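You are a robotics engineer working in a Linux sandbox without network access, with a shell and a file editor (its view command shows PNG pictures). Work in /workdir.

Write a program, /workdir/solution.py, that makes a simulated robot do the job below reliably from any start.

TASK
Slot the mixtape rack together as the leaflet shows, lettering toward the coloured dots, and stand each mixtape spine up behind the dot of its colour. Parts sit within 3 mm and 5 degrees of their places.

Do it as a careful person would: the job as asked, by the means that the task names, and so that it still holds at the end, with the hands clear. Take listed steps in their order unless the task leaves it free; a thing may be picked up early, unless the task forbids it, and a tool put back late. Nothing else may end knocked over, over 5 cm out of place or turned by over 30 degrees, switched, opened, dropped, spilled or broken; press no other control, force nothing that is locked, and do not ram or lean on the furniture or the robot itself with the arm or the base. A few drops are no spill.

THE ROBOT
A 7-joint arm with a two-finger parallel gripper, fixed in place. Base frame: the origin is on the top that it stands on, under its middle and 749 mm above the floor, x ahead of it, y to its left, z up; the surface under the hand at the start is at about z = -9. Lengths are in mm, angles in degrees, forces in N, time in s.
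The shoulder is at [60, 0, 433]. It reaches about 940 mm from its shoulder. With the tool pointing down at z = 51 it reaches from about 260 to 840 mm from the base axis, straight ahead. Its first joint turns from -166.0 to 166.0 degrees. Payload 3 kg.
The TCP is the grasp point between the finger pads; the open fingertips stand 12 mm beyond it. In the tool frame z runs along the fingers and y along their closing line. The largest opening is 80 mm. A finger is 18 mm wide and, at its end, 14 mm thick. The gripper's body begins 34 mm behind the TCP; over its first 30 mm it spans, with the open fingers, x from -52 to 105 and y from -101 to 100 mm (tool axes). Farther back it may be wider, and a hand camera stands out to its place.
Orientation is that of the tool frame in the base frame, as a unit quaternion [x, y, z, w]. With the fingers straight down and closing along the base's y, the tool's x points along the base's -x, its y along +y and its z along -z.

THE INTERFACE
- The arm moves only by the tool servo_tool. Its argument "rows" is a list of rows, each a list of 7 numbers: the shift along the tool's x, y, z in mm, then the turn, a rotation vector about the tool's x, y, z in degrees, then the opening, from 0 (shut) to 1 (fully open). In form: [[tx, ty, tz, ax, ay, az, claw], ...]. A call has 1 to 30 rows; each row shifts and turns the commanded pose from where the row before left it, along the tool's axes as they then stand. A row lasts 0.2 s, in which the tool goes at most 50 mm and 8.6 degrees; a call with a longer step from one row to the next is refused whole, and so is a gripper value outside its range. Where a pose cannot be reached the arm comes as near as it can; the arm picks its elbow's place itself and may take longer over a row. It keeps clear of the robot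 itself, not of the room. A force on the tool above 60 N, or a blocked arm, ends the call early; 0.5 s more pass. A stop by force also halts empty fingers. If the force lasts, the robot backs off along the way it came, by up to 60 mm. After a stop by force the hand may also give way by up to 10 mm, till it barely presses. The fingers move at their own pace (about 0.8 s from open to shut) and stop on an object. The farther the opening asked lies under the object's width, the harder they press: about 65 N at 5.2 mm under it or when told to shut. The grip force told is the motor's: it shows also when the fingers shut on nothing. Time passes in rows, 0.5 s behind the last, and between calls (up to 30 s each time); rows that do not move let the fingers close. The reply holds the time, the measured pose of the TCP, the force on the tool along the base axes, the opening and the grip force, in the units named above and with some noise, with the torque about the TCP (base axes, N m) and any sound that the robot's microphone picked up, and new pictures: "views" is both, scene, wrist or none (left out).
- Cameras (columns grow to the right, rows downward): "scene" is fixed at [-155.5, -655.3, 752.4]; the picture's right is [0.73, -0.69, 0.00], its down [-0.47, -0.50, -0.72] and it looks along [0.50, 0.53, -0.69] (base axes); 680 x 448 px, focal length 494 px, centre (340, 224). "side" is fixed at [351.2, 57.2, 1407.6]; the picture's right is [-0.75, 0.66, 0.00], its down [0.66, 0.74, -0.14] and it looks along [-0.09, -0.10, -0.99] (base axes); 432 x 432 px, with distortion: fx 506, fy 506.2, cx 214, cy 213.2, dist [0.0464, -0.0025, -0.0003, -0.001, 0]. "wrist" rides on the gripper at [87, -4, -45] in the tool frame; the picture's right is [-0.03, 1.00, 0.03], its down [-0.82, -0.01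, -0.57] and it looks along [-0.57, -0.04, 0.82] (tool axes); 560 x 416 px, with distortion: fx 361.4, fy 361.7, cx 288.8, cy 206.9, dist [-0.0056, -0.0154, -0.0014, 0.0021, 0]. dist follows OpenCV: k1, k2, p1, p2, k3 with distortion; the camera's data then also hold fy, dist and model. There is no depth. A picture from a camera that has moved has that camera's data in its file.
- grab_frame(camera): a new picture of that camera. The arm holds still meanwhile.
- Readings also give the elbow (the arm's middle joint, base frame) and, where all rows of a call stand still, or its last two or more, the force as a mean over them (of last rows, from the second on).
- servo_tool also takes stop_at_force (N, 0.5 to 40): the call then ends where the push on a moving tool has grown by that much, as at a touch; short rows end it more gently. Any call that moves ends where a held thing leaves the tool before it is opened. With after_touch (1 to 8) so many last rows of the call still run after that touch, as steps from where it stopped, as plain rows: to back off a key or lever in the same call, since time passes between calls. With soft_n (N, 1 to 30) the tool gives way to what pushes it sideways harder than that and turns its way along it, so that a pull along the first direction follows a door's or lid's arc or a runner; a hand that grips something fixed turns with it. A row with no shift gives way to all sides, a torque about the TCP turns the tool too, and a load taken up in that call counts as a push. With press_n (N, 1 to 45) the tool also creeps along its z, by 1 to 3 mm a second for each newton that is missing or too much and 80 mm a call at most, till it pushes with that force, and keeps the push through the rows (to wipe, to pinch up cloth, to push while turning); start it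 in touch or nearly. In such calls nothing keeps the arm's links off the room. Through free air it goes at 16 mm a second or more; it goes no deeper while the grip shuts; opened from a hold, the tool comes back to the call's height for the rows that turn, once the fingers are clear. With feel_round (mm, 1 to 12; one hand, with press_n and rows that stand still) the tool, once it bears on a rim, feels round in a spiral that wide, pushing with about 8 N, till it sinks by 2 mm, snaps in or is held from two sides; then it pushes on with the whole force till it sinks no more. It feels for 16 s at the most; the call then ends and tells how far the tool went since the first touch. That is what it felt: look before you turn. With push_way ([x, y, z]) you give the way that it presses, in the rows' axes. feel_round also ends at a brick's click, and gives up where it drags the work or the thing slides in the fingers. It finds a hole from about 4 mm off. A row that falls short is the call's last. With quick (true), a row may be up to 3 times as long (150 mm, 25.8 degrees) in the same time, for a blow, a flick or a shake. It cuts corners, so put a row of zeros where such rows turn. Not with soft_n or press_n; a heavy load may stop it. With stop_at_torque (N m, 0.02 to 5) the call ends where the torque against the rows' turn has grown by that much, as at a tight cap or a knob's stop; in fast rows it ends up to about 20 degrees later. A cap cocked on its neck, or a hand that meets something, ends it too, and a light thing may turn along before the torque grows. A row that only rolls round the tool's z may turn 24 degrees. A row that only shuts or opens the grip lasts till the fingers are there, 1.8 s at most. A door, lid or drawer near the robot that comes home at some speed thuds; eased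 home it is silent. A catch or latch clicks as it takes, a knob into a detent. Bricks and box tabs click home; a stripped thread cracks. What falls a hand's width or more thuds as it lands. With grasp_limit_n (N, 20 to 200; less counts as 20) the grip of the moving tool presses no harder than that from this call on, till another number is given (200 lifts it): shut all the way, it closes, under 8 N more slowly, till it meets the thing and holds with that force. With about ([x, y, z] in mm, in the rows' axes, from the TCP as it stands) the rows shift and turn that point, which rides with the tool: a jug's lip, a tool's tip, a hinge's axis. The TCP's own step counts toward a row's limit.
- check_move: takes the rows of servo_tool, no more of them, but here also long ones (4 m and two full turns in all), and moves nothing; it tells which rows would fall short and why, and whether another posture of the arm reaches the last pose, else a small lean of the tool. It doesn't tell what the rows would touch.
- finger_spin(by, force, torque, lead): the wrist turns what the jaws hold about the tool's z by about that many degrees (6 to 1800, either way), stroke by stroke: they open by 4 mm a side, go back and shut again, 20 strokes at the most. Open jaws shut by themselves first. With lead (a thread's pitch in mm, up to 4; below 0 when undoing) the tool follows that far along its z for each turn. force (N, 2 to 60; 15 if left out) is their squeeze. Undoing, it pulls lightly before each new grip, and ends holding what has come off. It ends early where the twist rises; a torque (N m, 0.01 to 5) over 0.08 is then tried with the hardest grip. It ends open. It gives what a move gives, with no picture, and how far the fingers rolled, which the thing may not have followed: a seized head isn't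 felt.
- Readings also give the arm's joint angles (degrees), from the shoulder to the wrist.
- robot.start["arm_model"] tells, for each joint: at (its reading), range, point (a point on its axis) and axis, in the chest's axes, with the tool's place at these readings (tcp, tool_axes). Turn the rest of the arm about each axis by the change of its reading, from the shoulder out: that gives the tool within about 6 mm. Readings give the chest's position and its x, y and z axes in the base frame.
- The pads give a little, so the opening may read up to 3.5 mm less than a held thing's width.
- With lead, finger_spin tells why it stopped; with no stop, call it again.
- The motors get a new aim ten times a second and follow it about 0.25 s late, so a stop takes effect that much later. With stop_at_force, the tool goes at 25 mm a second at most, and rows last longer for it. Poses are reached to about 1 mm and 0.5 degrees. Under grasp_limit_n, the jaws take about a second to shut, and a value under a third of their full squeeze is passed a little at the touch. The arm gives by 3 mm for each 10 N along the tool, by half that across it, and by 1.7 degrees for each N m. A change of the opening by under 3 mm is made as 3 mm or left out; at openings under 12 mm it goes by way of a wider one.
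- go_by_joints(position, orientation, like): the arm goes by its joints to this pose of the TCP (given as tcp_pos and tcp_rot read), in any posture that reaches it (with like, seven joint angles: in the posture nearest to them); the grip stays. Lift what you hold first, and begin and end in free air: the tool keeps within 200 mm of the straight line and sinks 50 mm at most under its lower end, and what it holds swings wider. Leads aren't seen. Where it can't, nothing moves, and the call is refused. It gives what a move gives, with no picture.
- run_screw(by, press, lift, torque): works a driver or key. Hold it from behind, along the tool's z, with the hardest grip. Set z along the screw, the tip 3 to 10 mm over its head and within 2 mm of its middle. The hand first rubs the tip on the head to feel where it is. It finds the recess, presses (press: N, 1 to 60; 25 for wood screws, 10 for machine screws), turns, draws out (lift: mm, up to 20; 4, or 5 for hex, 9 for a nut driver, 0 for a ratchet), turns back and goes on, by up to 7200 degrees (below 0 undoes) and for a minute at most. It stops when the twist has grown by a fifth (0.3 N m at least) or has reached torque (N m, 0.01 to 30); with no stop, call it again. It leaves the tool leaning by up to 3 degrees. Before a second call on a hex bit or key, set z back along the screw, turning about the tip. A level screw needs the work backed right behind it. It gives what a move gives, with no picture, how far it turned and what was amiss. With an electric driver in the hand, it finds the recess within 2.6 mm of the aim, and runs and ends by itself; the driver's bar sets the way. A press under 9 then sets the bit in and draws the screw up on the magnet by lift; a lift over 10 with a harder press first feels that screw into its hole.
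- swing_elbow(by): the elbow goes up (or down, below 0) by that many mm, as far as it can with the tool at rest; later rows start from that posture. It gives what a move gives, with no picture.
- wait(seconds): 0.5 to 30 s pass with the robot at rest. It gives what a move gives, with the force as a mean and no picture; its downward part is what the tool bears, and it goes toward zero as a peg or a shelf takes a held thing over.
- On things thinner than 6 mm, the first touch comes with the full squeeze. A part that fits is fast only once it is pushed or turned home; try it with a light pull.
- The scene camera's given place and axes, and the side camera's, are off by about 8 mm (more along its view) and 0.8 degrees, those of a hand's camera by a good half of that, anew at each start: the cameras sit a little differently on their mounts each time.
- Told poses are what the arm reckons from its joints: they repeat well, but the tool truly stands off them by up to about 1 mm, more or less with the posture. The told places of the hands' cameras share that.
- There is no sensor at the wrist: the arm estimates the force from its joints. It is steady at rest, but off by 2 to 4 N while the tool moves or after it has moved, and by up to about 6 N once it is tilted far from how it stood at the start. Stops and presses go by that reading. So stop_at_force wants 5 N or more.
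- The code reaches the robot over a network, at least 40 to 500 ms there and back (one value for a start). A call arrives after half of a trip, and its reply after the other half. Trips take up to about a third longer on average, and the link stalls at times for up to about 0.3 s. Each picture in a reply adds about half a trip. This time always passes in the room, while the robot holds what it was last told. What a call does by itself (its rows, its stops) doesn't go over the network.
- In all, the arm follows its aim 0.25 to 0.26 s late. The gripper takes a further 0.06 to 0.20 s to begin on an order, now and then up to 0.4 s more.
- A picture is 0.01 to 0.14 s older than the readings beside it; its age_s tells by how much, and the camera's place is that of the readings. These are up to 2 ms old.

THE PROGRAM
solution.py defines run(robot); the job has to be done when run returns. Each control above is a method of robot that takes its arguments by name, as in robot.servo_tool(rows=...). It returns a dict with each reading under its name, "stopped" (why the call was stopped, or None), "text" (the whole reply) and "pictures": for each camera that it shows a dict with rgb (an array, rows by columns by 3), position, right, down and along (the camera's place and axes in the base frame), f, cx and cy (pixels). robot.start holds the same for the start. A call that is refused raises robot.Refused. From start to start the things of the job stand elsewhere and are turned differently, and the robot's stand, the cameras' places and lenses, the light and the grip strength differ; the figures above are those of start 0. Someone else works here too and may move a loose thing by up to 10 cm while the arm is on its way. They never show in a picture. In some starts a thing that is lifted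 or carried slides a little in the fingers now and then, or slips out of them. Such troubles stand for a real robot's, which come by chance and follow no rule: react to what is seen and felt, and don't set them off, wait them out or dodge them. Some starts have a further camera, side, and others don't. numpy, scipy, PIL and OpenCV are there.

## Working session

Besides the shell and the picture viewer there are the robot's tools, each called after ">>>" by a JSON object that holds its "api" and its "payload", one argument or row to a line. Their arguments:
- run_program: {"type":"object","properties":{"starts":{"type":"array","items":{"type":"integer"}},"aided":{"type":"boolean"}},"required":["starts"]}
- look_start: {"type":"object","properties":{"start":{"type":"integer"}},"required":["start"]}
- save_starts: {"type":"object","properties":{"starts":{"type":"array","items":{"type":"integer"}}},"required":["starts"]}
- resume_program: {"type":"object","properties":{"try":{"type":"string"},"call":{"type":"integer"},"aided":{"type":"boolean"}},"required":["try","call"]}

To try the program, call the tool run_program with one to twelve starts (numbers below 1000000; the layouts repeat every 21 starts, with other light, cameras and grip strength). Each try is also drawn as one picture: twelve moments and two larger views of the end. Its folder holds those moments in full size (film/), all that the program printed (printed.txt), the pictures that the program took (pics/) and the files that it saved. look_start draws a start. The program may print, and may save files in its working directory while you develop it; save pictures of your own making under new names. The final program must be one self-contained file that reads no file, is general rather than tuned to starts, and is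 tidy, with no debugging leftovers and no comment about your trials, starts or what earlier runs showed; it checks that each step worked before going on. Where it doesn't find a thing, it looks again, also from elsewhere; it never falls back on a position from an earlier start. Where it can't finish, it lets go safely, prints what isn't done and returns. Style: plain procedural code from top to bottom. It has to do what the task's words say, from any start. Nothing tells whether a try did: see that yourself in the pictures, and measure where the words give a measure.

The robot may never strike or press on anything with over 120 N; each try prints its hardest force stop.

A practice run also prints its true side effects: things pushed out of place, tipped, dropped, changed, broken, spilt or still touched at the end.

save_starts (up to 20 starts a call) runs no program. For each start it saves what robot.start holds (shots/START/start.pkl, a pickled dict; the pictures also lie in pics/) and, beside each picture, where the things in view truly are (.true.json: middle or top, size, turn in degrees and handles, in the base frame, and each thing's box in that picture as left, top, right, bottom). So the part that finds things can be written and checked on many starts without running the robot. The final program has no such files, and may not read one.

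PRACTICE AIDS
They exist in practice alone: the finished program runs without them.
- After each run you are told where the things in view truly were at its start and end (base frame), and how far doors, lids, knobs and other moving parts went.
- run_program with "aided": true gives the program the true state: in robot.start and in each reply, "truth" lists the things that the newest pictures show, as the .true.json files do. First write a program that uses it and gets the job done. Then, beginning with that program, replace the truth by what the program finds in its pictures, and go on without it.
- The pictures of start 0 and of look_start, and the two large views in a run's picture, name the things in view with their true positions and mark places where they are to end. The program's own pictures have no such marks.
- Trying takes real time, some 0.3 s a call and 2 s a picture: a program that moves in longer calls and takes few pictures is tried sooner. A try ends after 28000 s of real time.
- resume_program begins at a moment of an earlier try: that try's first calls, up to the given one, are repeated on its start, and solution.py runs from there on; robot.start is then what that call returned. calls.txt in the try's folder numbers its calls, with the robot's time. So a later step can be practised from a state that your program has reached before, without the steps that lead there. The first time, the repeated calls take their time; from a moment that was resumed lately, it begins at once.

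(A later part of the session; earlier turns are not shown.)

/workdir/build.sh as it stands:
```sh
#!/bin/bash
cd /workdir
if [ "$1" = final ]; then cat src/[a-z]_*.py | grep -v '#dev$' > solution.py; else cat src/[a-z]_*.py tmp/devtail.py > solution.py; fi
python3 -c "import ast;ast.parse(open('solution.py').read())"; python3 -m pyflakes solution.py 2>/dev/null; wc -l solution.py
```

```bash
cd /workdir && grep -n '\brise\b' src/*.py | cut -c1-170; grep -n 'def edge_hits' -A32 src/c_fit.py | grep -n 'lower'
```

```text
src/f_move.py:123:        np.all(room >= np.minimum(wanted, np.minimum(room[0] + rise * gone, room[-1] + rise * (gone[-1] - gone)) - 3))
src/f_move.py:124:        for room, wanted, rise in ((gaps, 25, 0.08), (above, height - 15, 0.5)))
src/f_move.py:136:        for rise, out, along in itertools.product((30, 90, 180, 300), (-70, 0, 70, 160), (0, 1)):
src/f_move.py:137:            options = postures_for(shift(*outward * out + (middle - tool[:3, 3]) * along + [0, 0, rise]) @ tool, 6.0)
src/i_work.py:343:    tilts = [shift(z=rise) @ turn(y=side * np.degrees(2 * rise / length)) for rise in (3, 6, 10) for side in (-1, 0, 1)]
src/i_work.py:463:def rise(robot, world):
src/i_work.py:478:            rise(robot, world)
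src/i_work.py:490:    rise(robot, world)
22:140-    lower = np.where(rival & (beside < 0), beside, -99).max(1)
31:149-    own = (offsets <= upper[:, None] / 2 + 0.3) & (offsets >= lower[:, None] / 2 - 0.3)
```

```bash
cd /workdir && sed -i 's/def rise(robot/def go_up(robot/; s/^\( *\)rise(robot, world)/\1go_up(robot, world)/' src/i_work.py && sed -n '136,150p' src/c_fit.py && grep -n '\bupper\b' src/c_fit.py
```

```text
    rival = ((form["edge"][index][near] != form["edge"][index][:, None])
             & (abs(np.einsum("nkc,nc->nk", tangents[near], tangents)) > 0.9)
             & (abs(np.einsum("nkc,nc->nk", gaps, tangents)) < 1.8 * np.linalg.norm(steps, axis=1)[:, None]))
    upper = np.where(rival & (beside >= 0), beside, 99).min(1)
    lower = np.where(rival & (beside < 0), beside, -99).max(1)

    offsets = np.arange(-reach - 1, reach + 1.1, 0.5)
    line = spots[:, None] + offsets[:, None] * normals[:, None]
    profile = sum(colours_at(view, line + step * tangents[:, None]) for step in (-1.5, 0, 1.5)) / 3
    slope = np.linalg.norm(profile[:, 2:] - profile[:, :-2], axis=2)
    before, here, after, offsets = slope[:, :-2], slope[:, 1:-1], slope[:, 2:], offsets[2:-2]
    floor = 0.8 + 1.1 * view["grain"]
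    peak = (here >= before) & (here > after) & (here > floor)
    own = (offsets <= upper[:, None] / 2 + 0.3) & (offsets >= lower[:, None] / 2 - 0.3)
    merit = (peak & own) * np.sqrt(here) * np.exp(-(offsets / reach) ** 2)
139:    upper = np.where(rival & (beside >= 0), beside, 99).min(1)
149:    own = (offsets <= upper[:, None] / 2 + 0.3) & (offsets >= lower[:, None] / 2 - 0.3)
155:    crowding = np.clip((np.minimum(upper, -lower) - 1.5) / 3, 0.15, 1)
```

```bash
cd /workdir && sed -n '119,160p' src/c_fit.py | grep -n -E '\b(ahead|behind)\b'; sed -i '139,155{s/\bupper\b/ahead/g;s/\blower\b/behind/g}' src/c_fit.py && grep -n -E '\b(attempt|attempts)\b' src/*.py | head; sed -i 's/\btrials\b/attempts/g; s/\btrial\b/attempt/g' src/*.py && ./build.sh final && python3 tmp/lint.py && grep -n -B1 -A2 '\battempt' solution.py | head -90
```

```text
2034 solution.py
unused {'run'}
long []
591-    known = [bounds(world, thing)[0] for thing in parts_of(world, kind)]
592:    attempts, parts = [part for _, part in sorted(found, key=lambda entry: -entry[0])], []
593-    for _ in range(2):
594:        for part in itertools.islice((part for part in attempts if could_lie_there(world, part, others)), 10):
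595-            fit(world, [dict(view) for view in views], [part], others, reaches=(8, 5, 3, 2, 2))
596-            if all(apart(bounds(world, part)[0], pose)[0] > 10 for pose in known):
--
598-        parts.sort(key=lambda part: -part["shown"] * (part["match"] - 0.55))
599:        attempts = [other for part in parts[:2] if part["match"] > 0.55 for other in lookalikes(world, part)]
600-    if parts and parts[0]["match"] > least and parts[0]["shown"] > 20:
601-        return dict(parts[0], fallen=True, stray=True)
--
1024-    best, views = max((calibrated(world, views, scale) for scale in np.arange(0.91, 1.04, 0.02)),
1025:                      key=lambda attempt: attempt[0]["base"]["match"])
1026-    if len(views) < 2 or best["base"]["match"] < 0.7:
1027-        raise Trouble("the pictures of the base don't agree")
--
1111-    for nudge in [np.eye(4), *nudges]:
1112:        attempt = dict(guess(thing["kind"], thing["pose"] @ pivot @ nudge @ inverse(pivot), spread, thing["held"]),
1113-                     form=form)
1114:        fit(world, [dict(view) for view in views], [attempt], others,
1115-            (12, 8, 5, 3, 2) if thing["held"] else (7, 4, 3, 2, 2))
1116-        if first is None:
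1117:            first = best = attempt
1118:        elif evidence(attempt) > evidence(best) + 0.04 * best["shown"] + 0.7:
1119:            best = attempt if not thing["held"] or has_slid(first, attempt) else best
1120:        if first["match"] > 0.87 or attempt["shown"] < 2 or (thing["held"] and best["match"] > 0.95):
1121-            break
1122-    if best["match"] < least or best["shown"] < enough:
```

```bash
cd /workdir && sed -i 's/^                     form=form)/                       form=form)/' src/g_survey.py && ./build.sh final && sed -n '1100,1130p' solution.py
```

```text
2034 solution.py
def refit(world, views, thing, spread, nudges=(), least=0.6, enough=0):
    """Measures a thing afresh where it is believed to be and, if it matches poorly, at places nudged from there.

    Tells whether it was found, or None if the pictures don't show enough of it. What is set in the base goes with it.
    """
    whole = thing is world["base"]
    rides = [other is thing or bool(whole and other.get("job")) for other in world["things"]]
    others = [other for other, along in zip(world["things"], rides) if not along]
    form = rack_shape(world) if whole else thing["form"]
    pivot = guess(thing["kind"], thing["pose"], 0, thing["held"])["pivot"]
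    first = best = None
    for nudge in [np.eye(4), *nudges]:
        attempt = dict(guess(thing["kind"], thing["pose"] @ pivot @ nudge @ inverse(pivot), spread, thing["held"]),
                       form=form)
        fit(world, [dict(view) for view in views], [attempt], others,
            (12, 8, 5, 3, 2) if thing["held"] else (7, 4, 3, 2, 2))
        if first is None:
            first = best = attempt
        elif evidence(attempt) > evidence(best) + 0.04 * best["shown"] + 0.7:
            best = attempt if not thing["held"] or has_slid(first, attempt) else best
        if first["match"] > 0.87 or attempt["shown"] < 2 or (thing["held"] and best["match"] > 0.95):
            break
    if best["match"] < least or best["shown"] < enough:
        return None if best["shown"] < max(enough, 15) else False
    change = best["pose"] @ inverse(thing["pose"])
    for other in itertools.compress(world["things"], rides):
        other["pose"] = change @ other["pose"]
    return True


def find_rack(world, views):
```

>>> {"api": "run_program", "payload": {
  "starts": [132,133,134,135,136,137,138,139,140,141,142,143]
}}

```text
start 132: the program ran to its end; ended at 987 s after 445 calls; force stops 0; side effects: none; picture: runs/039_start132/film.png
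truly, at the start (base frame, mm): rack divider middle [255.0, 250.0, 39.0], turned -170.0 degrees; rack divider middle [263.0, 204.0, 39.0], turned 11.0 degrees; rack divider middle [272.0, 158.0, 39.0], turned -170.0 degrees; rack divider middle [280.0, 112.0, 39.0], turned -170.0 degrees; front rail middle [194.0, -131.0, 27.0], turned 110.0 degrees; rack sign middle [447.0, -88.0, 58.0], turned 100.0 degrees; red mixtape middle [469.0, -466.0, 43.0], turned -170.0 degrees; orange mixtape middle [306.0, -440.0, 43.0], turned 10.0 degrees; yellow mixtape middle [446.0, -396.0, 43.0], turned -170.0 degrees; green mixtape middle [300.0, -404.0, 43.0], turned -170.0 degrees; teal mixtape middle [420.0, -325.0, 43.0], turned -170.0 degrees; blue mixtape middle [313.0, -476.0, 43.0], turned -170.0 degrees; purple mixtape middle [453.0, -432.0, 43.0], turned -170.0 degrees; pink mixtape middle [440.0, -359.0, 43.0], turned -170.0 degrees; white mixtape middle [293.0, -367.0, 43.0], turned 10.0 degrees; tape rack base middle [321.0, -111.0, 25.0], turned -80.0 degrees
truly, at the end (base frame, mm): rack divider middle [291.0, 50.0, 44.0], turned -165.0 degrees; rack divider middle [318.0, -55.0, 44.0], turned 14.0 degrees; rack divider middle [345.0, -160.0, 44.0], turned -166.0 degrees; rack divider middle [372.0, -266.0, 44.0], turned -166.0 degrees; front rail middle [274.0, -123.0, 56.0], turned 105.0 degrees; rack sign middle [389.0, -93.0, 87.0], turned -76.0 degrees; red mixtape middle [295.0, 30.0, 64.0], turned -165.0 degrees; orange mixtape middle [304.0, -3.0, 64.0], turned -166.0 degrees; yellow mixtape middle [313.0, -35.0, 64.0], turned 14.0 degrees; green mixtape middle [324.0, -75.0, 64.0], turned 14.0 degrees; teal mixtape middle [332.0, -108.0, 65.0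], turned 14.0 degrees; blue mixtape middle [339.0, -141.0, 64.0], turned -166.0 degrees; purple mixtape middle [350.0, -180.0, 64.0], turned -166.0 degrees; pink mixtape middle [359.0, -213.0, 64.0], turned -166.0 degrees; white mixtape middle [367.0, -246.0, 64.0], turned 14.0 degrees; tape rack base middle [331.0, -108.0, 25.0], turned -75.0 degrees
The rack is built and all mixtapes are in their places.

start 133: the program ran to its end; ended at 923 s after 440 calls; force stops 0; side effects: wj swift foot tipped; wj swift collar tipped; wj swift knob tipped; picture: runs/039_start133/film.png
truly, at the start (base frame, mm): rack divider middle [345.0, 132.0, 36.0], turned 171.0 degrees; rack divider middle [346.0, 86.0, 36.0], turned 171.0 degrees; rack divider middle [331.0, 42.0, 36.0], turned 171.0 degrees; rack divider middle [324.0, -4.0, 36.0], turned 171.0 degrees; front rail middle [166.0, -204.0, 24.0], turned 81.0 degrees; rack sign middle [414.0, -243.0, 55.0], turned 81.0 degrees; red mixtape middle [304.0, -599.0, 40.0], turned 171.0 degrees; orange mixtape middle [171.0, -524.0, 40.0], turned 172.0 degrees; yellow mixtape middle [315.0, -528.0, 40.0], turned 171.0 degrees; green mixtape middle [177.0, -488.0, 40.0], turned 171.0 degrees; teal mixtape middle [326.0, -456.0, 40.0], turned 171.0 degrees; blue mixtape middle [165.0, -559.0, 40.0], turned 171.0 degrees; purple mixtape middle [309.0, -563.0, 40.0], turned 171.0 degrees; pink mixtape middle [320.0, -492.0, 40.0], turned -10.0 degrees; white mixtape middle [182.0, -452.0, 40.0], turned 171.0 degrees; tape rack base middle [290.0, -223.0, 23.0], turned -99.0 degrees
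truly, at the end (base frame, mm): rack divider middle [314.0, -66.0, 41.0], turned 171.0 degrees; rack divider middle [298.0, -171.0, 41.0], turned 171.0 degrees; rack divider middle [281.0, -276.0, 41.0], turned 171.0 degrees; rack divider middle [265.0, -382.0, 41.0], turned 171.0 degrees; front rail middle [232.0, -215.0, 53.0], turned 81.0 degrees; rack sign middle [347.0, -233.0, 83.0], turned -99.0 degrees; red mixtape middle [311.0, -85.0, 62.0], turned -8.0 degrees; orange mixtape middle [305.0, -118.0, 62.0], turned -9.0 degrees; yellow mixtape middle [301.0, -151.0, 60.0], turned 172.0 degrees; green mixtape middle [295.0, -191.0, 61.0], turned 171.0 degrees; teal mixtape middle [290.0, -224.0, 61.0], turned -9.0 degrees; blue mixtape middle [284.0, -256.0, 61.0], turned 171.0 degrees; purple mixtape middle [279.0, -296.0, 60.0], turned 171.0 degrees; pink mixtape middle [274.0, -328.0, 61.0], turned 171.0 degrees; white mixtape middle [269.0, -362.0, 60.0], turned 171.0 degrees; tape rack base middle [290.0, -223.0, 23.0], turned -99.0 degrees
The rack is built and all mixtapes are in their places.

start 134: the program ran to its end; ended at 941 s after 455 calls; force stops 1, the hardest at 60 N; side effects: none; picture: runs/039_start134/film.png
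truly, at the start (base frame, mm): rack divider middle [330.0, 103.0, 36.0], turned 167.0 degrees; rack divider middle [320.0, 58.0, 36.0], turned 167.0 degrees; rack divider middle [310.0, 13.0, 36.0], turned 167.0 degrees; rack divider middle [300.0, -33.0, 36.0], turned 167.0 degrees; front rail middle [126.0, -225.0, 23.0], turned 77.0 degrees; rack sign middle [375.0, -281.0, 54.0], turned 77.0 degrees; red mixtape middle [239.0, -634.0, 40.0], turned 167.0 degrees; orange mixtape middle [109.0, -549.0, 40.0], turned 167.0 degrees; yellow mixtape middle [255.0, -563.0, 40.0], turned 167.0 degrees; green mixtape middle [118.0, -513.0, 40.0], turned 167.0 degrees; teal mixtape middle [271.0, -491.0, 40.0], turned 167.0 degrees; blue mixtape middle [101.0, -585.0, 40.0], turned 167.0 degrees; purple mixtape middle [247.0, -599.0, 40.0], turned 167.0 degrees; pink mixtape middle [263.0, -527.0, 40.0], turned 167.0 degrees; white mixtape middle [126.0, -477.0, 40.0], turned 167.0 degrees; tape rack base middle [250.0, -253.0, 22.0], turned -103.0 degrees
truly, at the end (base frame, mm): rack divider middle [286.0, -95.0, 40.0], turned 167.0 degrees; rack divider middle [262.0, -200.0, 40.0], turned 167.0 degrees; rack divider middle [238.0, -306.0, 40.0], turned 167.0 degrees; rack divider middle [215.0, -411.0, 40.0], turned 167.0 degrees; front rail middle [193.0, -240.0, 52.0], turned 77.0 degrees; rack sign middle [308.0, -266.0, 83.0], turned -103.0 degrees; red mixtape middle [281.0, -115.0, 61.0], turned 168.0 degrees; orange mixtape middle [273.0, -147.0, 61.0], turned -12.0 degrees; yellow mixtape middle [266.0, -180.0, 61.0], turned -13.0 degrees; green mixtape middle [257.0, -220.0, 61.0], turned 166.0 degrees; teal mixtape middle [250.0, -253.0, 60.0],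 turned -13.0 degrees; blue mixtape middle [242.0, -286.0, 60.0], turned 167.0 degrees; purple mixtape middle [233.0, -325.0, 61.0], turned 166.0 degrees; pink mixtape middle [226.0, -358.0, 61.0], turned -13.0 degrees; white mixtape middle [218.0, -391.0, 60.0], turned 167.0 degrees; tape rack base middle [250.0, -253.0, 22.0], turned -103.0 degrees
The rack is built and all mixtapes are in their places.

start 135: the program ran to its end; ended at 944 s after 447 calls; force stops 0; side effects: none; picture: runs/039_start135/film.png
truly, at the start (base frame, mm): rack divider middle [274.0, 185.0, 35.0], turned -168.0 degrees; rack divider middle [284.0, 139.0, 35.0], turned -168.0 degrees; rack divider middle [294.0, 92.0, 35.0], turned -168.0 degrees; rack divider middle [304.0, 45.0, 35.0], turned -168.0 degrees; front rail middle [225.0, -211.0, 22.0], turned 102.0 degrees; rack sign middle [482.0, -156.0, 54.0], turned 102.0 degrees; red mixtape middle [508.0, -546.0, 39.0], turned -168.0 degrees; orange mixtape middle [350.0, -522.0, 39.0], turned -168.0 degrees; yellow mixtape middle [492.0, -472.0, 39.0], turned -168.0 degrees; green mixtape middle [333.0, -487.0, 39.0], turned -168.0 degrees; teal mixtape middle [476.0, -398.0, 39.0], turned -168.0 degrees; blue mixtape middle [358.0, -559.0, 39.0], turned -168.0 degrees; purple mixtape middle [500.0, -509.0, 39.0], turned -168.0 degrees; pink mixtape middle [484.0, -435.0, 39.0], turned -168.0 degrees; white mixtape middle [334.0, -448.0, 39.0], turned -168.0 degrees; tape rack base middle [353.0, -183.0, 21.0], turned -78.0 degrees
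truly, at the end (base frame, mm): rack divider middle [318.0, -20.0, 40.0], turned -168.0 degrees; rack divider middle [342.0, -129.0, 40.0], turned -168.0 degrees; rack divider middle [365.0, -238.0, 40.0], turned -168.0 degrees; rack divider middle [389.0, -347.0, 40.0], turned -167.0 degrees; front rail middle [294.0, -197.0, 52.0], turned 102.0 degrees; rack sign middle [413.0, -171.0, 84.0], turned -78.0 degrees; red mixtape middle [324.0, -40.0, 61.0], turned 13.0 degrees; orange mixtape middle [331.0, -74.0, 61.0], turned 12.0 degrees; yellow mixtape middle [337.0, -108.0, 61.0], turned -168.0 degrees; green mixtape middle [347.0, -149.0, 61.0], turned -169.0 degrees; teal mixtape middle [353.0, -183.0, 61.0], turned 12.0 degrees; blue mixtape middle [361.0, -218.0, 60.0], turned -168.0 degrees; purple mixtape middle [370.0, -259.0, 60.0], turned -168.0 degrees; pink mixtape middle [378.0, -293.0, 61.0], turned 12.0 degrees; white mixtape middle [385.0, -327.0, 61.0], turned -168.0 degrees; tape rack base middle [354.0, -183.0, 21.0], turned -78.0 degrees
The rack is built and all mixtapes are in their places.

start 136: the program ran to its end; ended at 1003 s after 445 calls; force stops 0; side effects: none; picture: runs/039_start136/film.png
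truly, at the start (base frame, mm): rack divider middle [276.0, -619.0, 36.0], turned -3.0 degrees; rack divider middle [278.0, -572.0, 36.0], turned -3.0 degrees; rack divider middle [287.0, -526.0, 36.0], turned -3.0 degrees; rack divider middle [284.0, -478.0, 36.0], turned -3.0 degrees; front rail middle [427.0, -256.0, 23.0], turned -93.0 degrees; rack sign middle [168.0, -241.0, 55.0], turned -93.0 degrees; red mixtape middle [247.0, 136.0, 40.0], turned -3.0 degrees; orange mixtape middle [391.0, 72.0, 40.0], turned -3.0 degrees; yellow mixtape middle [242.0, 62.0, 40.0], turned -4.0 degrees; green mixtape middle [388.0, 34.0, 40.0], turned -3.0 degrees; teal mixtape middle [238.0, -13.0, 40.0], turned -3.0 degrees; blue mixtape middle [393.0, 109.0, 40.0], turned -3.0 degrees; purple mixtape middle [245.0, 99.0, 40.0], turned -3.0 degrees; pink mixtape middle [240.0, 25.0, 40.0], turned -3.0 degrees; white mixtape middle [386.0, -3.0, 40.0], turned -3.0 degrees; tape rack base middle [298.0, -249.0, 22.0], turned 87.0 degrees
truly, at the end (base frame, mm): rack divider middle [288.0, -413.0, 41.0], turned -4.0 degrees; rack divider middle [295.0, -303.0, 41.0], turned -3.0 degrees; rack divider middle [301.0, -194.0, 41.0], turned -3.0 degrees; rack divider middle [308.0, -84.0, 41.0], turned -3.0 degrees; front rail middle [357.0, -252.0, 53.0], turned -93.0 degrees; rack sign middle [238.0, -245.0, 84.0], turned 87.0 degrees; red mixtape middle [290.0, -393.0, 61.0], turned -3.0 degrees; orange mixtape middle [292.0, -358.0, 61.0], turned 177.0 degrees; yellow mixtape middle [294.0, -324.0, 61.0], turned -4.0 degrees; green mixtape middle [296.0, -283.0, 61.0], turned -3.0 degrees; teal mixtape middle [298.0, -249.0, 61.0], turned -3.0 degrees; blue mixtape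 middle [301.0, -214.0, 62.0], turned 177.0 degrees; purple mixtape middle [303.0, -173.0, 61.0], turned -4.0 degrees; pink mixtape middle [305.0, -139.0, 61.0], turned -4.0 degrees; white mixtape middle [307.0, -104.0, 61.0], turned -3.0 degrees; tape rack base middle [298.0, -249.0, 22.0], turned 87.0 degrees
The rack is built and all mixtapes are in their places.

start 137: the program ran to its end; ended at 1137 s after 505 calls; force stops 0; side effects: none; picture: runs/039_start137/film.png
truly, at the start (base frame, mm): rack divider middle [317.0, -56.0, 39.0], turned 173.0 degrees; rack divider middle [312.0, -102.0, 39.0], turned 173.0 degrees; rack divider middle [306.0, -148.0, 39.0], turned 173.0 degrees; rack divider middle [306.0, -195.0, 39.0], turned 173.0 degrees; front rail middle [145.0, -408.0, 27.0], turned -89.0 degrees; rack sign middle [399.0, -435.0, 58.0], turned 83.0 degrees; red mixtape middle [298.0, -801.0, 43.0], turned 173.0 degrees; orange mixtape middle [160.0, -728.0, 43.0], turned 173.0 degrees; yellow mixtape middle [307.0, -728.0, 43.0], turned 173.0 degrees; green mixtape middle [165.0, -691.0, 43.0], turned 173.0 degrees; teal mixtape middle [316.0, -655.0, 43.0], turned 173.0 degrees; blue mixtape middle [156.0, -764.0, 43.0], turned 173.0 degrees; purple mixtape middle [302.0, -764.0, 43.0], turned 173.0 degrees; pink mixtape middle [311.0, -691.0, 43.0], turned 173.0 degrees; white mixtape middle [169.0, -655.0, 43.0], turned 173.0 degrees; tape rack base middle [272.0, -419.0, 25.0], turned -97.0 degrees
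truly, at the end (base frame, mm): rack divider middle [292.0, -257.0, 44.0], turned 173.0 degrees; rack divider middle [279.0, -365.0, 44.0], turned 173.0 degrees; rack divider middle [265.0, -473.0, 44.0], turned 173.0 degrees; rack divider middle [252.0, -580.0, 44.0], turned 173.0 degrees; front rail middle [213.0, -412.0, 56.0], turned -97.0 degrees; rack sign middle [331.0, -426.0, 87.0], turned -97.0 degrees; red mixtape middle [290.0, -278.0, 64.0], turned 173.0 degrees; orange mixtape middle [285.0, -311.0, 64.0], turned 173.0 degrees; yellow mixtape middle [281.0, -345.0, 64.0], turned 173.0 degrees; green mixtape middle [276.0, -385.0, 64.0], turned 172.0 degrees; teal mixtape middle [273.0, -419.0, 64.0], turned -7.0 degrees; blue mixtape middle [268.0, -453.0, 63.0], turned 173.0 degrees; purple mixtape middle [263.0, -493.0, 64.0], turned 172.0 degrees; pink mixtape middle [258.0, -526.0, 63.0], turned -7.0 degrees; white mixtape middle [255.0, -560.0, 63.0], turned 173.0 degrees; tape rack base middle [272.0, -419.0, 25.0], turned -97.0 degrees
the mixtape for dot 1: the fingers did not get round it
the mixtape for dot 1: the fingers did not get round it
The rack is built and all mixtapes are in their places.

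start 138: the program ran to its end; ended at 1156 s after 505 calls; force stops 0; side effects: wj swift foot tipped; wj swift knob tipped; picture: runs/039_start138/film.png
truly, at the start (base frame, mm): rack divider middle [284.0, 188.0, 32.0], turned -175.0 degrees; rack divider middle [287.0, 144.0, 32.0], turned -175.0 degrees; rack divider middle [291.0, 99.0, 32.0], turned -176.0 degrees; rack divider middle [295.0, 54.0, 32.0], turned -175.0 degrees; front rail middle [189.0, -174.0, 20.0], turned 95.0 degrees; rack sign middle [435.0, -154.0, 50.0], turned 94.0 degrees; red mixtape middle [411.0, -519.0, 36.0], turned -175.0 degrees; orange mixtape middle [267.0, -478.0, 36.0], turned -175.0 degrees; yellow mixtape middle [406.0, -449.0, 36.0], turned -175.0 degrees; green mixtape middle [264.0, -442.0, 36.0], turned -174.0 degrees; teal mixtape middle [400.0, -378.0, 36.0], turned 4.0 degrees; blue mixtape middle [270.0, -513.0, 36.0], turned -175.0 degrees; purple mixtape middle [408.0, -484.0, 36.0], turned -175.0 degrees; pink mixtape middle [403.0, -413.0, 36.0], turned -175.0 degrees; white mixtape middle [262.0, -407.0, 36.0], turned -175.0 degrees; tape rack base middle [312.0, -164.0, 19.0], turned -85.0 degrees
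truly, at the end (base frame, mm): rack divider middle [300.0, -7.0, 37.0], turned -175.0 degrees; rack divider middle [308.0, -111.0, 37.0], turned -175.0 degrees; rack divider middle [317.0, -215.0, 37.0], turned -175.0 degrees; rack divider middle [326.0, -320.0, 37.0], turned -175.0 degrees; front rail middle [256.0, -168.0, 48.0], turned 95.0 degrees; rack sign middle [370.0, -159.0, 78.0], turned -85.0 degrees; red mixtape middle [302.0, -26.0, 56.0], turned -175.0 degrees; orange mixtape middle [305.0, -59.0, 56.0], turned -175.0 degrees; yellow mixtape middle [307.0, -92.0, 56.0], turned 5.0 degrees; green mixtape middle [310.0, -131.0, 56.0], turned 5.0 degrees; teal mixtape middle [313.0, -163.0, 56.0], turned 5.0 degrees; blue mixtape middle [316.0, -196.0, 56.0], turned -176.0 degrees; purple mixtape middle [318.0, -235.0, 56.0], turned -175.0 degrees; pink mixtape middle [322.0, -267.0, 56.0], turned 5.0 degrees; white mixtape middle [324.0, -300.0, 56.0], turned -175.0 degrees; tape rack base middle [312.0, -163.0, 19.0], turned -85.0 degrees
the mixtape for dot 5: it doesn't sit right
The rack is built and all mixtapes are in their places.

start 139: the program ran to its end; ended at 1365 s after 593 calls; force stops 0; side effects: none; picture: runs/039_start139/film.png
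truly, at the start (base frame, mm): rack divider middle [272.0, -175.0, 35.0], turned -51.0 degrees; rack divider middle [309.0, -149.0, 35.0], turned -51.0 degrees; rack divider middle [344.0, -120.0, 35.0], turned -51.0 degrees; rack divider middle [380.0, -92.0, 35.0], turned -51.0 degrees; front rail middle [629.0, -49.0, 23.0], turned -141.0 degrees; rack sign middle [472.0, 144.0, 54.0], turned -141.0 degrees; red mixtape middle [789.0, 333.0, 39.0], turned -51.0 degrees; orange mixtape middle [837.0, 189.0, 39.0], turned -51.0 degrees; yellow mixtape middle [734.0, 288.0, 39.0], turned -51.0 degrees; green mixtape middle [809.0, 167.0, 39.0], turned -51.0 degrees; teal mixtape middle [678.0, 243.0, 39.0], turned -51.0 degrees; blue mixtape middle [864.0, 212.0, 39.0], turned -51.0 degrees; purple mixtape middle [765.0, 306.0, 39.0], turned 128.0 degrees; pink mixtape middle [706.0, 265.0, 39.0], turned -51.0 degrees; white mixtape middle [781.0, 144.0, 39.0], turned -51.0 degrees; purple band t-shirt middle [121.0, -368.0, 41.0], its own corners (two of the hem, then the upper outer ends) [[204.0, -470.0, 2.0], [98.0, -378.0, -1.0], [281.0, -371.0, -2.0], [122.0, -470.0, -2.0]], the middle of its top edge [63.0, -251.0, 2.0], 13% lying open
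truly, at the end (base frame, mm): rack divider middle [428.0, -53.0, 40.0], turned -51.0 degrees; rack divider middle [510.0, 14.0, 40.0], turned -51.0 degrees; rack divider middle [591.0, 81.0, 40.0], turned -51.0 degrees; rack divider middle [673.0, 147.0, 40.0], turned -51.0 degrees; front rail middle [587.0, 3.0, 52.0], turned -141.0 degrees; rack sign middle [515.0, 92.0, 82.0], turned 39.0 degrees; red mixtape middle [443.0, -41.0, 60.0], turned 130.0 degrees; orange mixtape middle [469.0, -20.0, 60.0], turned -51.0 degrees; yellow mixtape middle [494.0, 1.0, 60.0], turned -50.0 degrees; green mixtape middle [525.0, 26.0, 59.0], turned -51.0 degrees; teal mixtape middle [550.0, 47.0, 60.0], turned 128.0 degrees; blue mixtape middle [576.0, 67.0, 59.0], turned 130.0 degrees; purple mixtape middle [606.0, 93.0, 60.0], turned 128.0 degrees; pink mixtape middle [631.0, 115.0, 59.0], turned 129.0 degrees; white mixtape middle [658.0, 134.0, 59.0], turned -51.0 degrees; tape rack base middle [550.0, 47.0, 22.0], turned 39.0 degrees
the mixtape for dot 3: the fingers don't hold it
the mixtape for dot 7: it is not where it was
The rack is built and all mixtapes are in their places.

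start 140: the program ran to its end; ended at 1107 s after 487 calls; force stops 0; side effects: none; picture: runs/039_start140/film.png
truly, at the start (base frame, mm): rack divider middle [317.0, 351.0, 34.0], turned -177.0 degrees; rack divider middle [320.0, 304.0, 34.0], turned -177.0 degrees; rack divider middle [322.0, 257.0, 34.0], turned -177.0 degrees; rack divider middle [325.0, 209.0, 34.0], turned -177.0 degrees; front rail middle [210.0, -34.0, 22.0], turned 102.0 degrees; rack sign middle [467.0, -13.0, 53.0], turned 93.0 degrees; red mixtape middle [431.0, -397.0, 38.0], turned -177.0 degrees; orange mixtape middle [281.0, -349.0, 38.0], turned -177.0 degrees; yellow mixtape middle [427.0, -322.0, 38.0], turned -178.0 degrees; green mixtape middle [279.0, -312.0, 38.0], turned -177.0 degrees; teal mixtape middle [423.0, -248.0, 38.0], turned -177.0 degrees; blue mixtape middle [283.0, -386.0, 38.0], turned -177.0 degrees; purple mixtape middle [429.0, -360.0, 38.0], turned -177.0 degrees; pink mixtape middle [425.0, -285.0, 38.0], turned -177.0 degrees; white mixtape middle [277.0, -274.0, 38.0], turned 3.0 degrees; mixtape rack leaflet middle [625.0, 122.0, 131.0], turned -87.0 degrees
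truly, at the end (base frame, mm): rack divider middle [328.0, 145.0, 39.0], turned -177.0 degrees; rack divider middle [334.0, 35.0, 39.0], turned -177.0 degrees; rack divider middle [340.0, -75.0, 39.0], turned -177.0 degrees; rack divider middle [346.0, -185.0, 39.0], turned -177.0 degrees; front rail middle [277.0, -23.0, 51.0], turned 93.0 degrees; rack sign middle [397.0, -17.0, 83.0], turned -87.0 degrees; red mixtape middle [328.0, 124.0, 59.0], turned 4.0 degrees; orange mixtape middle [330.0, 90.0, 59.0], turned 4.0 degrees; yellow mixtape middle [333.0, 56.0, 59.0], turned 3.0 degrees; green mixtape middle [334.0, 15.0, 59.0], turned 3.0 degrees; teal mixtape middle [336.0, -20.0, 60.0], turned -177.0 degrees; blue mixtape middle [338.0, -54.0, 59.0], turned 3.0 degrees; purple mixtape middle [340.0, -95.0, 60.0], turned 4.0 degrees; pink mixtape middle [342.0, -130.0, 60.0], turned -177.0 degrees; white mixtape middle [344.0, -164.0, 59.0], turned 3.0 degrees; tape rack base middle [337.0, -20.0, 20.0], turned -87.0 degrees
the mixtape for dot 5: it doesn't sit right
The rack is built and all mixtapes are in their places.

start 141: the program ran to its end; ended at 1200 s after 503 calls; force stops 0; side effects: none; picture: runs/039_start141/film.png
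truly, at the start (base frame, mm): rack divider middle [363.0, 217.0, 31.0], turned 166.0 degrees; rack divider middle [351.0, 171.0, 31.0], turned 166.0 degrees; rack divider middle [339.0, 125.0, 31.0], turned 166.0 degrees; rack divider middle [328.0, 79.0, 31.0], turned 166.0 degrees; front rail middle [145.0, -113.0, 19.0], turned 76.0 degrees; rack sign middle [398.0, -177.0, 51.0], turned 76.0 degrees; red mixtape middle [249.0, -535.0, 36.0], turned 166.0 degrees; orange mixtape middle [119.0, -444.0, 36.0], turned 166.0 degrees; yellow mixtape middle [268.0, -463.0, 36.0], turned 166.0 degrees; green mixtape middle [128.0, -408.0, 36.0], turned 166.0 degrees; teal mixtape middle [286.0, -390.0, 36.0], turned 166.0 degrees; blue mixtape middle [110.0, -481.0, 36.0], turned 166.0 degrees; purple mixtape middle [258.0, -499.0, 36.0], turned 166.0 degrees; pink mixtape middle [277.0, -426.0, 36.0], turned 166.0 degrees; white mixtape middle [137.0, -372.0, 36.0], turned 166.0 degrees; tape rack base middle [271.0, -145.0, 17.0], turned -104.0 degrees
truly, at the end (base frame, mm): rack divider middle [312.0, 16.0, 36.0], turned 166.0 degrees; rack divider middle [285.0, -91.0, 36.0], turned 166.0 degrees; rack divider middle [257.0, -199.0, 36.0], turned 166.0 degrees; rack divider middle [230.0, -306.0, 36.0], turned 166.0 degrees; front rail middle [213.0, -130.0, 49.0], turned 76.0 degrees; rack sign middle [329.0, -160.0, 80.0], turned -104.0 degrees; red mixtape middle [307.0, -4.0, 57.0], turned 166.0 degrees; orange mixtape middle [298.0, -38.0, 57.0], turned -14.0 degrees; yellow mixtape middle [291.0, -71.0, 57.0], turned 166.0 degrees; green mixtape middle [280.0, -112.0, 57.0], turned -14.0 degrees; teal mixtape middle [272.0, -145.0, 57.0], turned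 167.0 degrees; blue mixtape middle [262.0, -179.0, 57.0], turned -14.0 degrees; purple mixtape middle [253.0, -219.0, 57.0], turned -15.0 degrees; pink mixtape middle [244.0, -253.0, 57.0], turned -14.0 degrees; white mixtape middle [236.0, -286.0, 57.0], turned 166.0 degrees; tape rack base middle [271.0, -145.0, 17.0], turned -104.0 degrees
The rack is built and all mixtapes are in their places.

start 142: the program ran to its end; ended at 985 s after 476 calls; force stops 0; side effects: wj swift foot tipped; wj swift knob tipped; picture: runs/039_start142/film.png
truly, at the start (base frame, mm): rack divider middle [431.0, 700.0, 37.0], turned 172.0 degrees; rack divider middle [425.0, 655.0, 37.0], turned 172.0 degrees; rack divider middle [419.0, 611.0, 37.0], turned 172.0 degrees; rack divider middle [413.0, 567.0, 37.0], turned 171.0 degrees; front rail middle [261.0, 368.0, 26.0], turned 82.0 degrees; rack sign middle [504.0, 334.0, 55.0], turned 82.0 degrees; red mixtape middle [402.0, -16.0, 41.0], turned 172.0 degrees; orange mixtape middle [271.0, 56.0, 41.0], turned 172.0 degrees; yellow mixtape middle [412.0, 54.0, 41.0], turned 172.0 degrees; green mixtape middle [276.0, 91.0, 41.0], turned 172.0 degrees; teal mixtape middle [421.0, 124.0, 41.0], turned 172.0 degrees; blue mixtape middle [266.0, 21.0, 41.0], turned 172.0 degrees; purple mixtape middle [407.0, 19.0, 41.0], turned 172.0 degrees; pink mixtape middle [417.0, 89.0, 41.0], turned 172.0 degrees; white mixtape middle [281.0, 126.0, 41.0], turned 172.0 degrees; tape rack base middle [383.0, 351.0, 24.0], turned -98.0 degrees
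truly, at the end (base frame, mm): rack divider middle [404.0, 506.0, 42.0], turned 172.0 degrees; rack divider middle [389.0, 403.0, 42.0], turned 172.0 degrees; rack divider middle [375.0, 300.0, 42.0], turned 172.0 degrees; rack divider middle [361.0, 197.0, 42.0], turned 172.0 degrees; front rail middle [326.0, 359.0, 54.0], turned 82.0 degrees; rack sign middle [439.0, 344.0, 83.0], turned -98.0 degrees; red mixtape middle [401.0, 488.0, 61.0], turned 171.0 degrees; orange mixtape middle [396.0, 455.0, 61.0], turned -8.0 degrees; yellow mixtape middle [392.0, 423.0, 61.0], turned 172.0 degrees; green mixtape middle [387.0, 384.0, 61.0], turned -9.0 degrees; teal mixtape middle [383.0, 352.0, 61.0], turned -8.0 degrees; blue mixtape middle [378.0, 320.0, 61.0], turned -7.0 degrees; purple mixtape middle [373.0, 281.0, 61.0], turned 171.0 degrees; pink mixtape middle [370.0, 248.0, 61.0], turned -8.0 degrees; white mixtape middle [365.0, 216.0, 61.0], turned -8.0 degrees; tape rack base middle [382.0, 352.0, 24.0], turned -98.0 degrees
the front rail: the fingers don't hold it
The rack is built and all mixtapes are in their places.

start 143: the program ran to its end; ended at 1416 s after 627 calls; force stops 3, the hardest at 87 N; side effects: none; picture: runs/039_start143/film.png
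truly, at the start (base frame, mm): rack divider middle [341.0, 243.0, 33.0], turned 174.0 degrees; rack divider middle [336.0, 198.0, 33.0], turned 174.0 degrees; rack divider middle [331.0, 152.0, 33.0], turned 174.0 degrees; rack divider middle [326.0, 107.0, 33.0], turned 174.0 degrees; front rail middle [178.0, -101.0, 21.0], turned 84.0 degrees; rack sign middle [427.0, -128.0, 52.0], turned 84.0 degrees; red mixtape middle [334.0, -489.0, 38.0], turned 174.0 degrees; orange mixtape middle [198.0, -420.0, 38.0], turned 174.0 degrees; yellow mixtape middle [342.0, -418.0, 38.0], turned 174.0 degrees; green mixtape middle [195.0, -384.0, 38.0], turned 174.0 degrees; teal mixtape middle [349.0, -346.0, 38.0], turned 174.0 degrees; blue mixtape middle [194.0, -456.0, 38.0], turned 174.0 degrees; purple mixtape middle [338.0, -454.0, 38.0], turned 174.0 degrees; pink mixtape middle [346.0, -382.0, 38.0], turned 174.0 degrees; white mixtape middle [206.0, -348.0, 38.0], turned 174.0 degrees; duster middle [182.0, -664.0, 10.0], its own corners [[127.0, -638.0, 7.0], [124.0, -720.0, -5.0], [270.0, -608.0, -5.0], [225.0, -531.0, -3.0]], 32% lying open
truly, at the end (base frame, mm): rack divider middle [320.0, 44.0, 38.0], turned 174.0 degrees; rack divider middle [308.0, -62.0, 38.0], turned 174.0 degrees; rack divider middle [297.0, -168.0, 38.0], turned 174.0 degrees; rack divider middle [286.0, -274.0, 38.0], turned 174.0 degrees; front rail middle [245.0, -109.0, 50.0], turned 84.0 degrees; rack sign middle [360.0, -121.0, 80.0], turned -96.0 degrees; red mixtape middle [316.0, 24.0, 58.0], turned -5.0 degrees; orange mixtape middle [312.0, -9.0, 58.0], turned -7.0 degrees; yellow mixtape middle [311.0, -42.0, 58.0], turned 174.0 degrees; green mixtape middle [305.0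, -82.0, 58.0], turned -5.0 degrees; teal mixtape middle [302.0, -115.0, 58.0], turned 174.0 degrees; blue mixtape middle [299.0, -148.0, 58.0], turned -6.0 degrees; purple mixtape middle [295.0, -188.0, 58.0], turned -6.0 degrees; pink mixtape middle [290.0, -221.0, 58.0], turned -6.0 degrees; white mixtape middle [288.0, -254.0, 58.0], turned 174.0 degrees; tape rack base middle [303.0, -115.0, 20.0], turned -96.0 degrees
the mixtape for dot 7: the fingers don't hold it
the mixtape for dot 7: the fingers don't hold it
the mixtape for dot 8: the fingers don't hold it
The rack is built and all mixtapes are in their places.
```

```bash
cd /workdir && ls runs/039_start143 runs/039_start143/film; cat runs/039_start143/printed.txt; head -5 runs/039_start143/calls.txt; grep -n -i -e 'force' runs/039_start143/calls.txt | grep -v stop_at | head
```

```text
runs/039_start143:
calls.txt
film
film.png
pics
printed.txt
solution.py

runs/039_start143/film:
00_0s.png
01_43s.png
02_102s.png
03_145s.png
04_216s.png
05_305s.png
06_492s.png
07_680s.png
08_841s.png
09_992s.png
10_1226s.png
11_1416s.png
the mixtape for dot 7: the fingers don't hold it
the mixtape for dot 7: the fingers don't hold it
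the mixtape for dot 8: the fingers don't hold it
The rack is built and all mixtapes are in their places.
1 1.2 s servo_tool
2 1.3 s grab_frame
3 2.0 s grab_frame
4 5.1 s go_by_joints
5 5.2 s grab_frame
```

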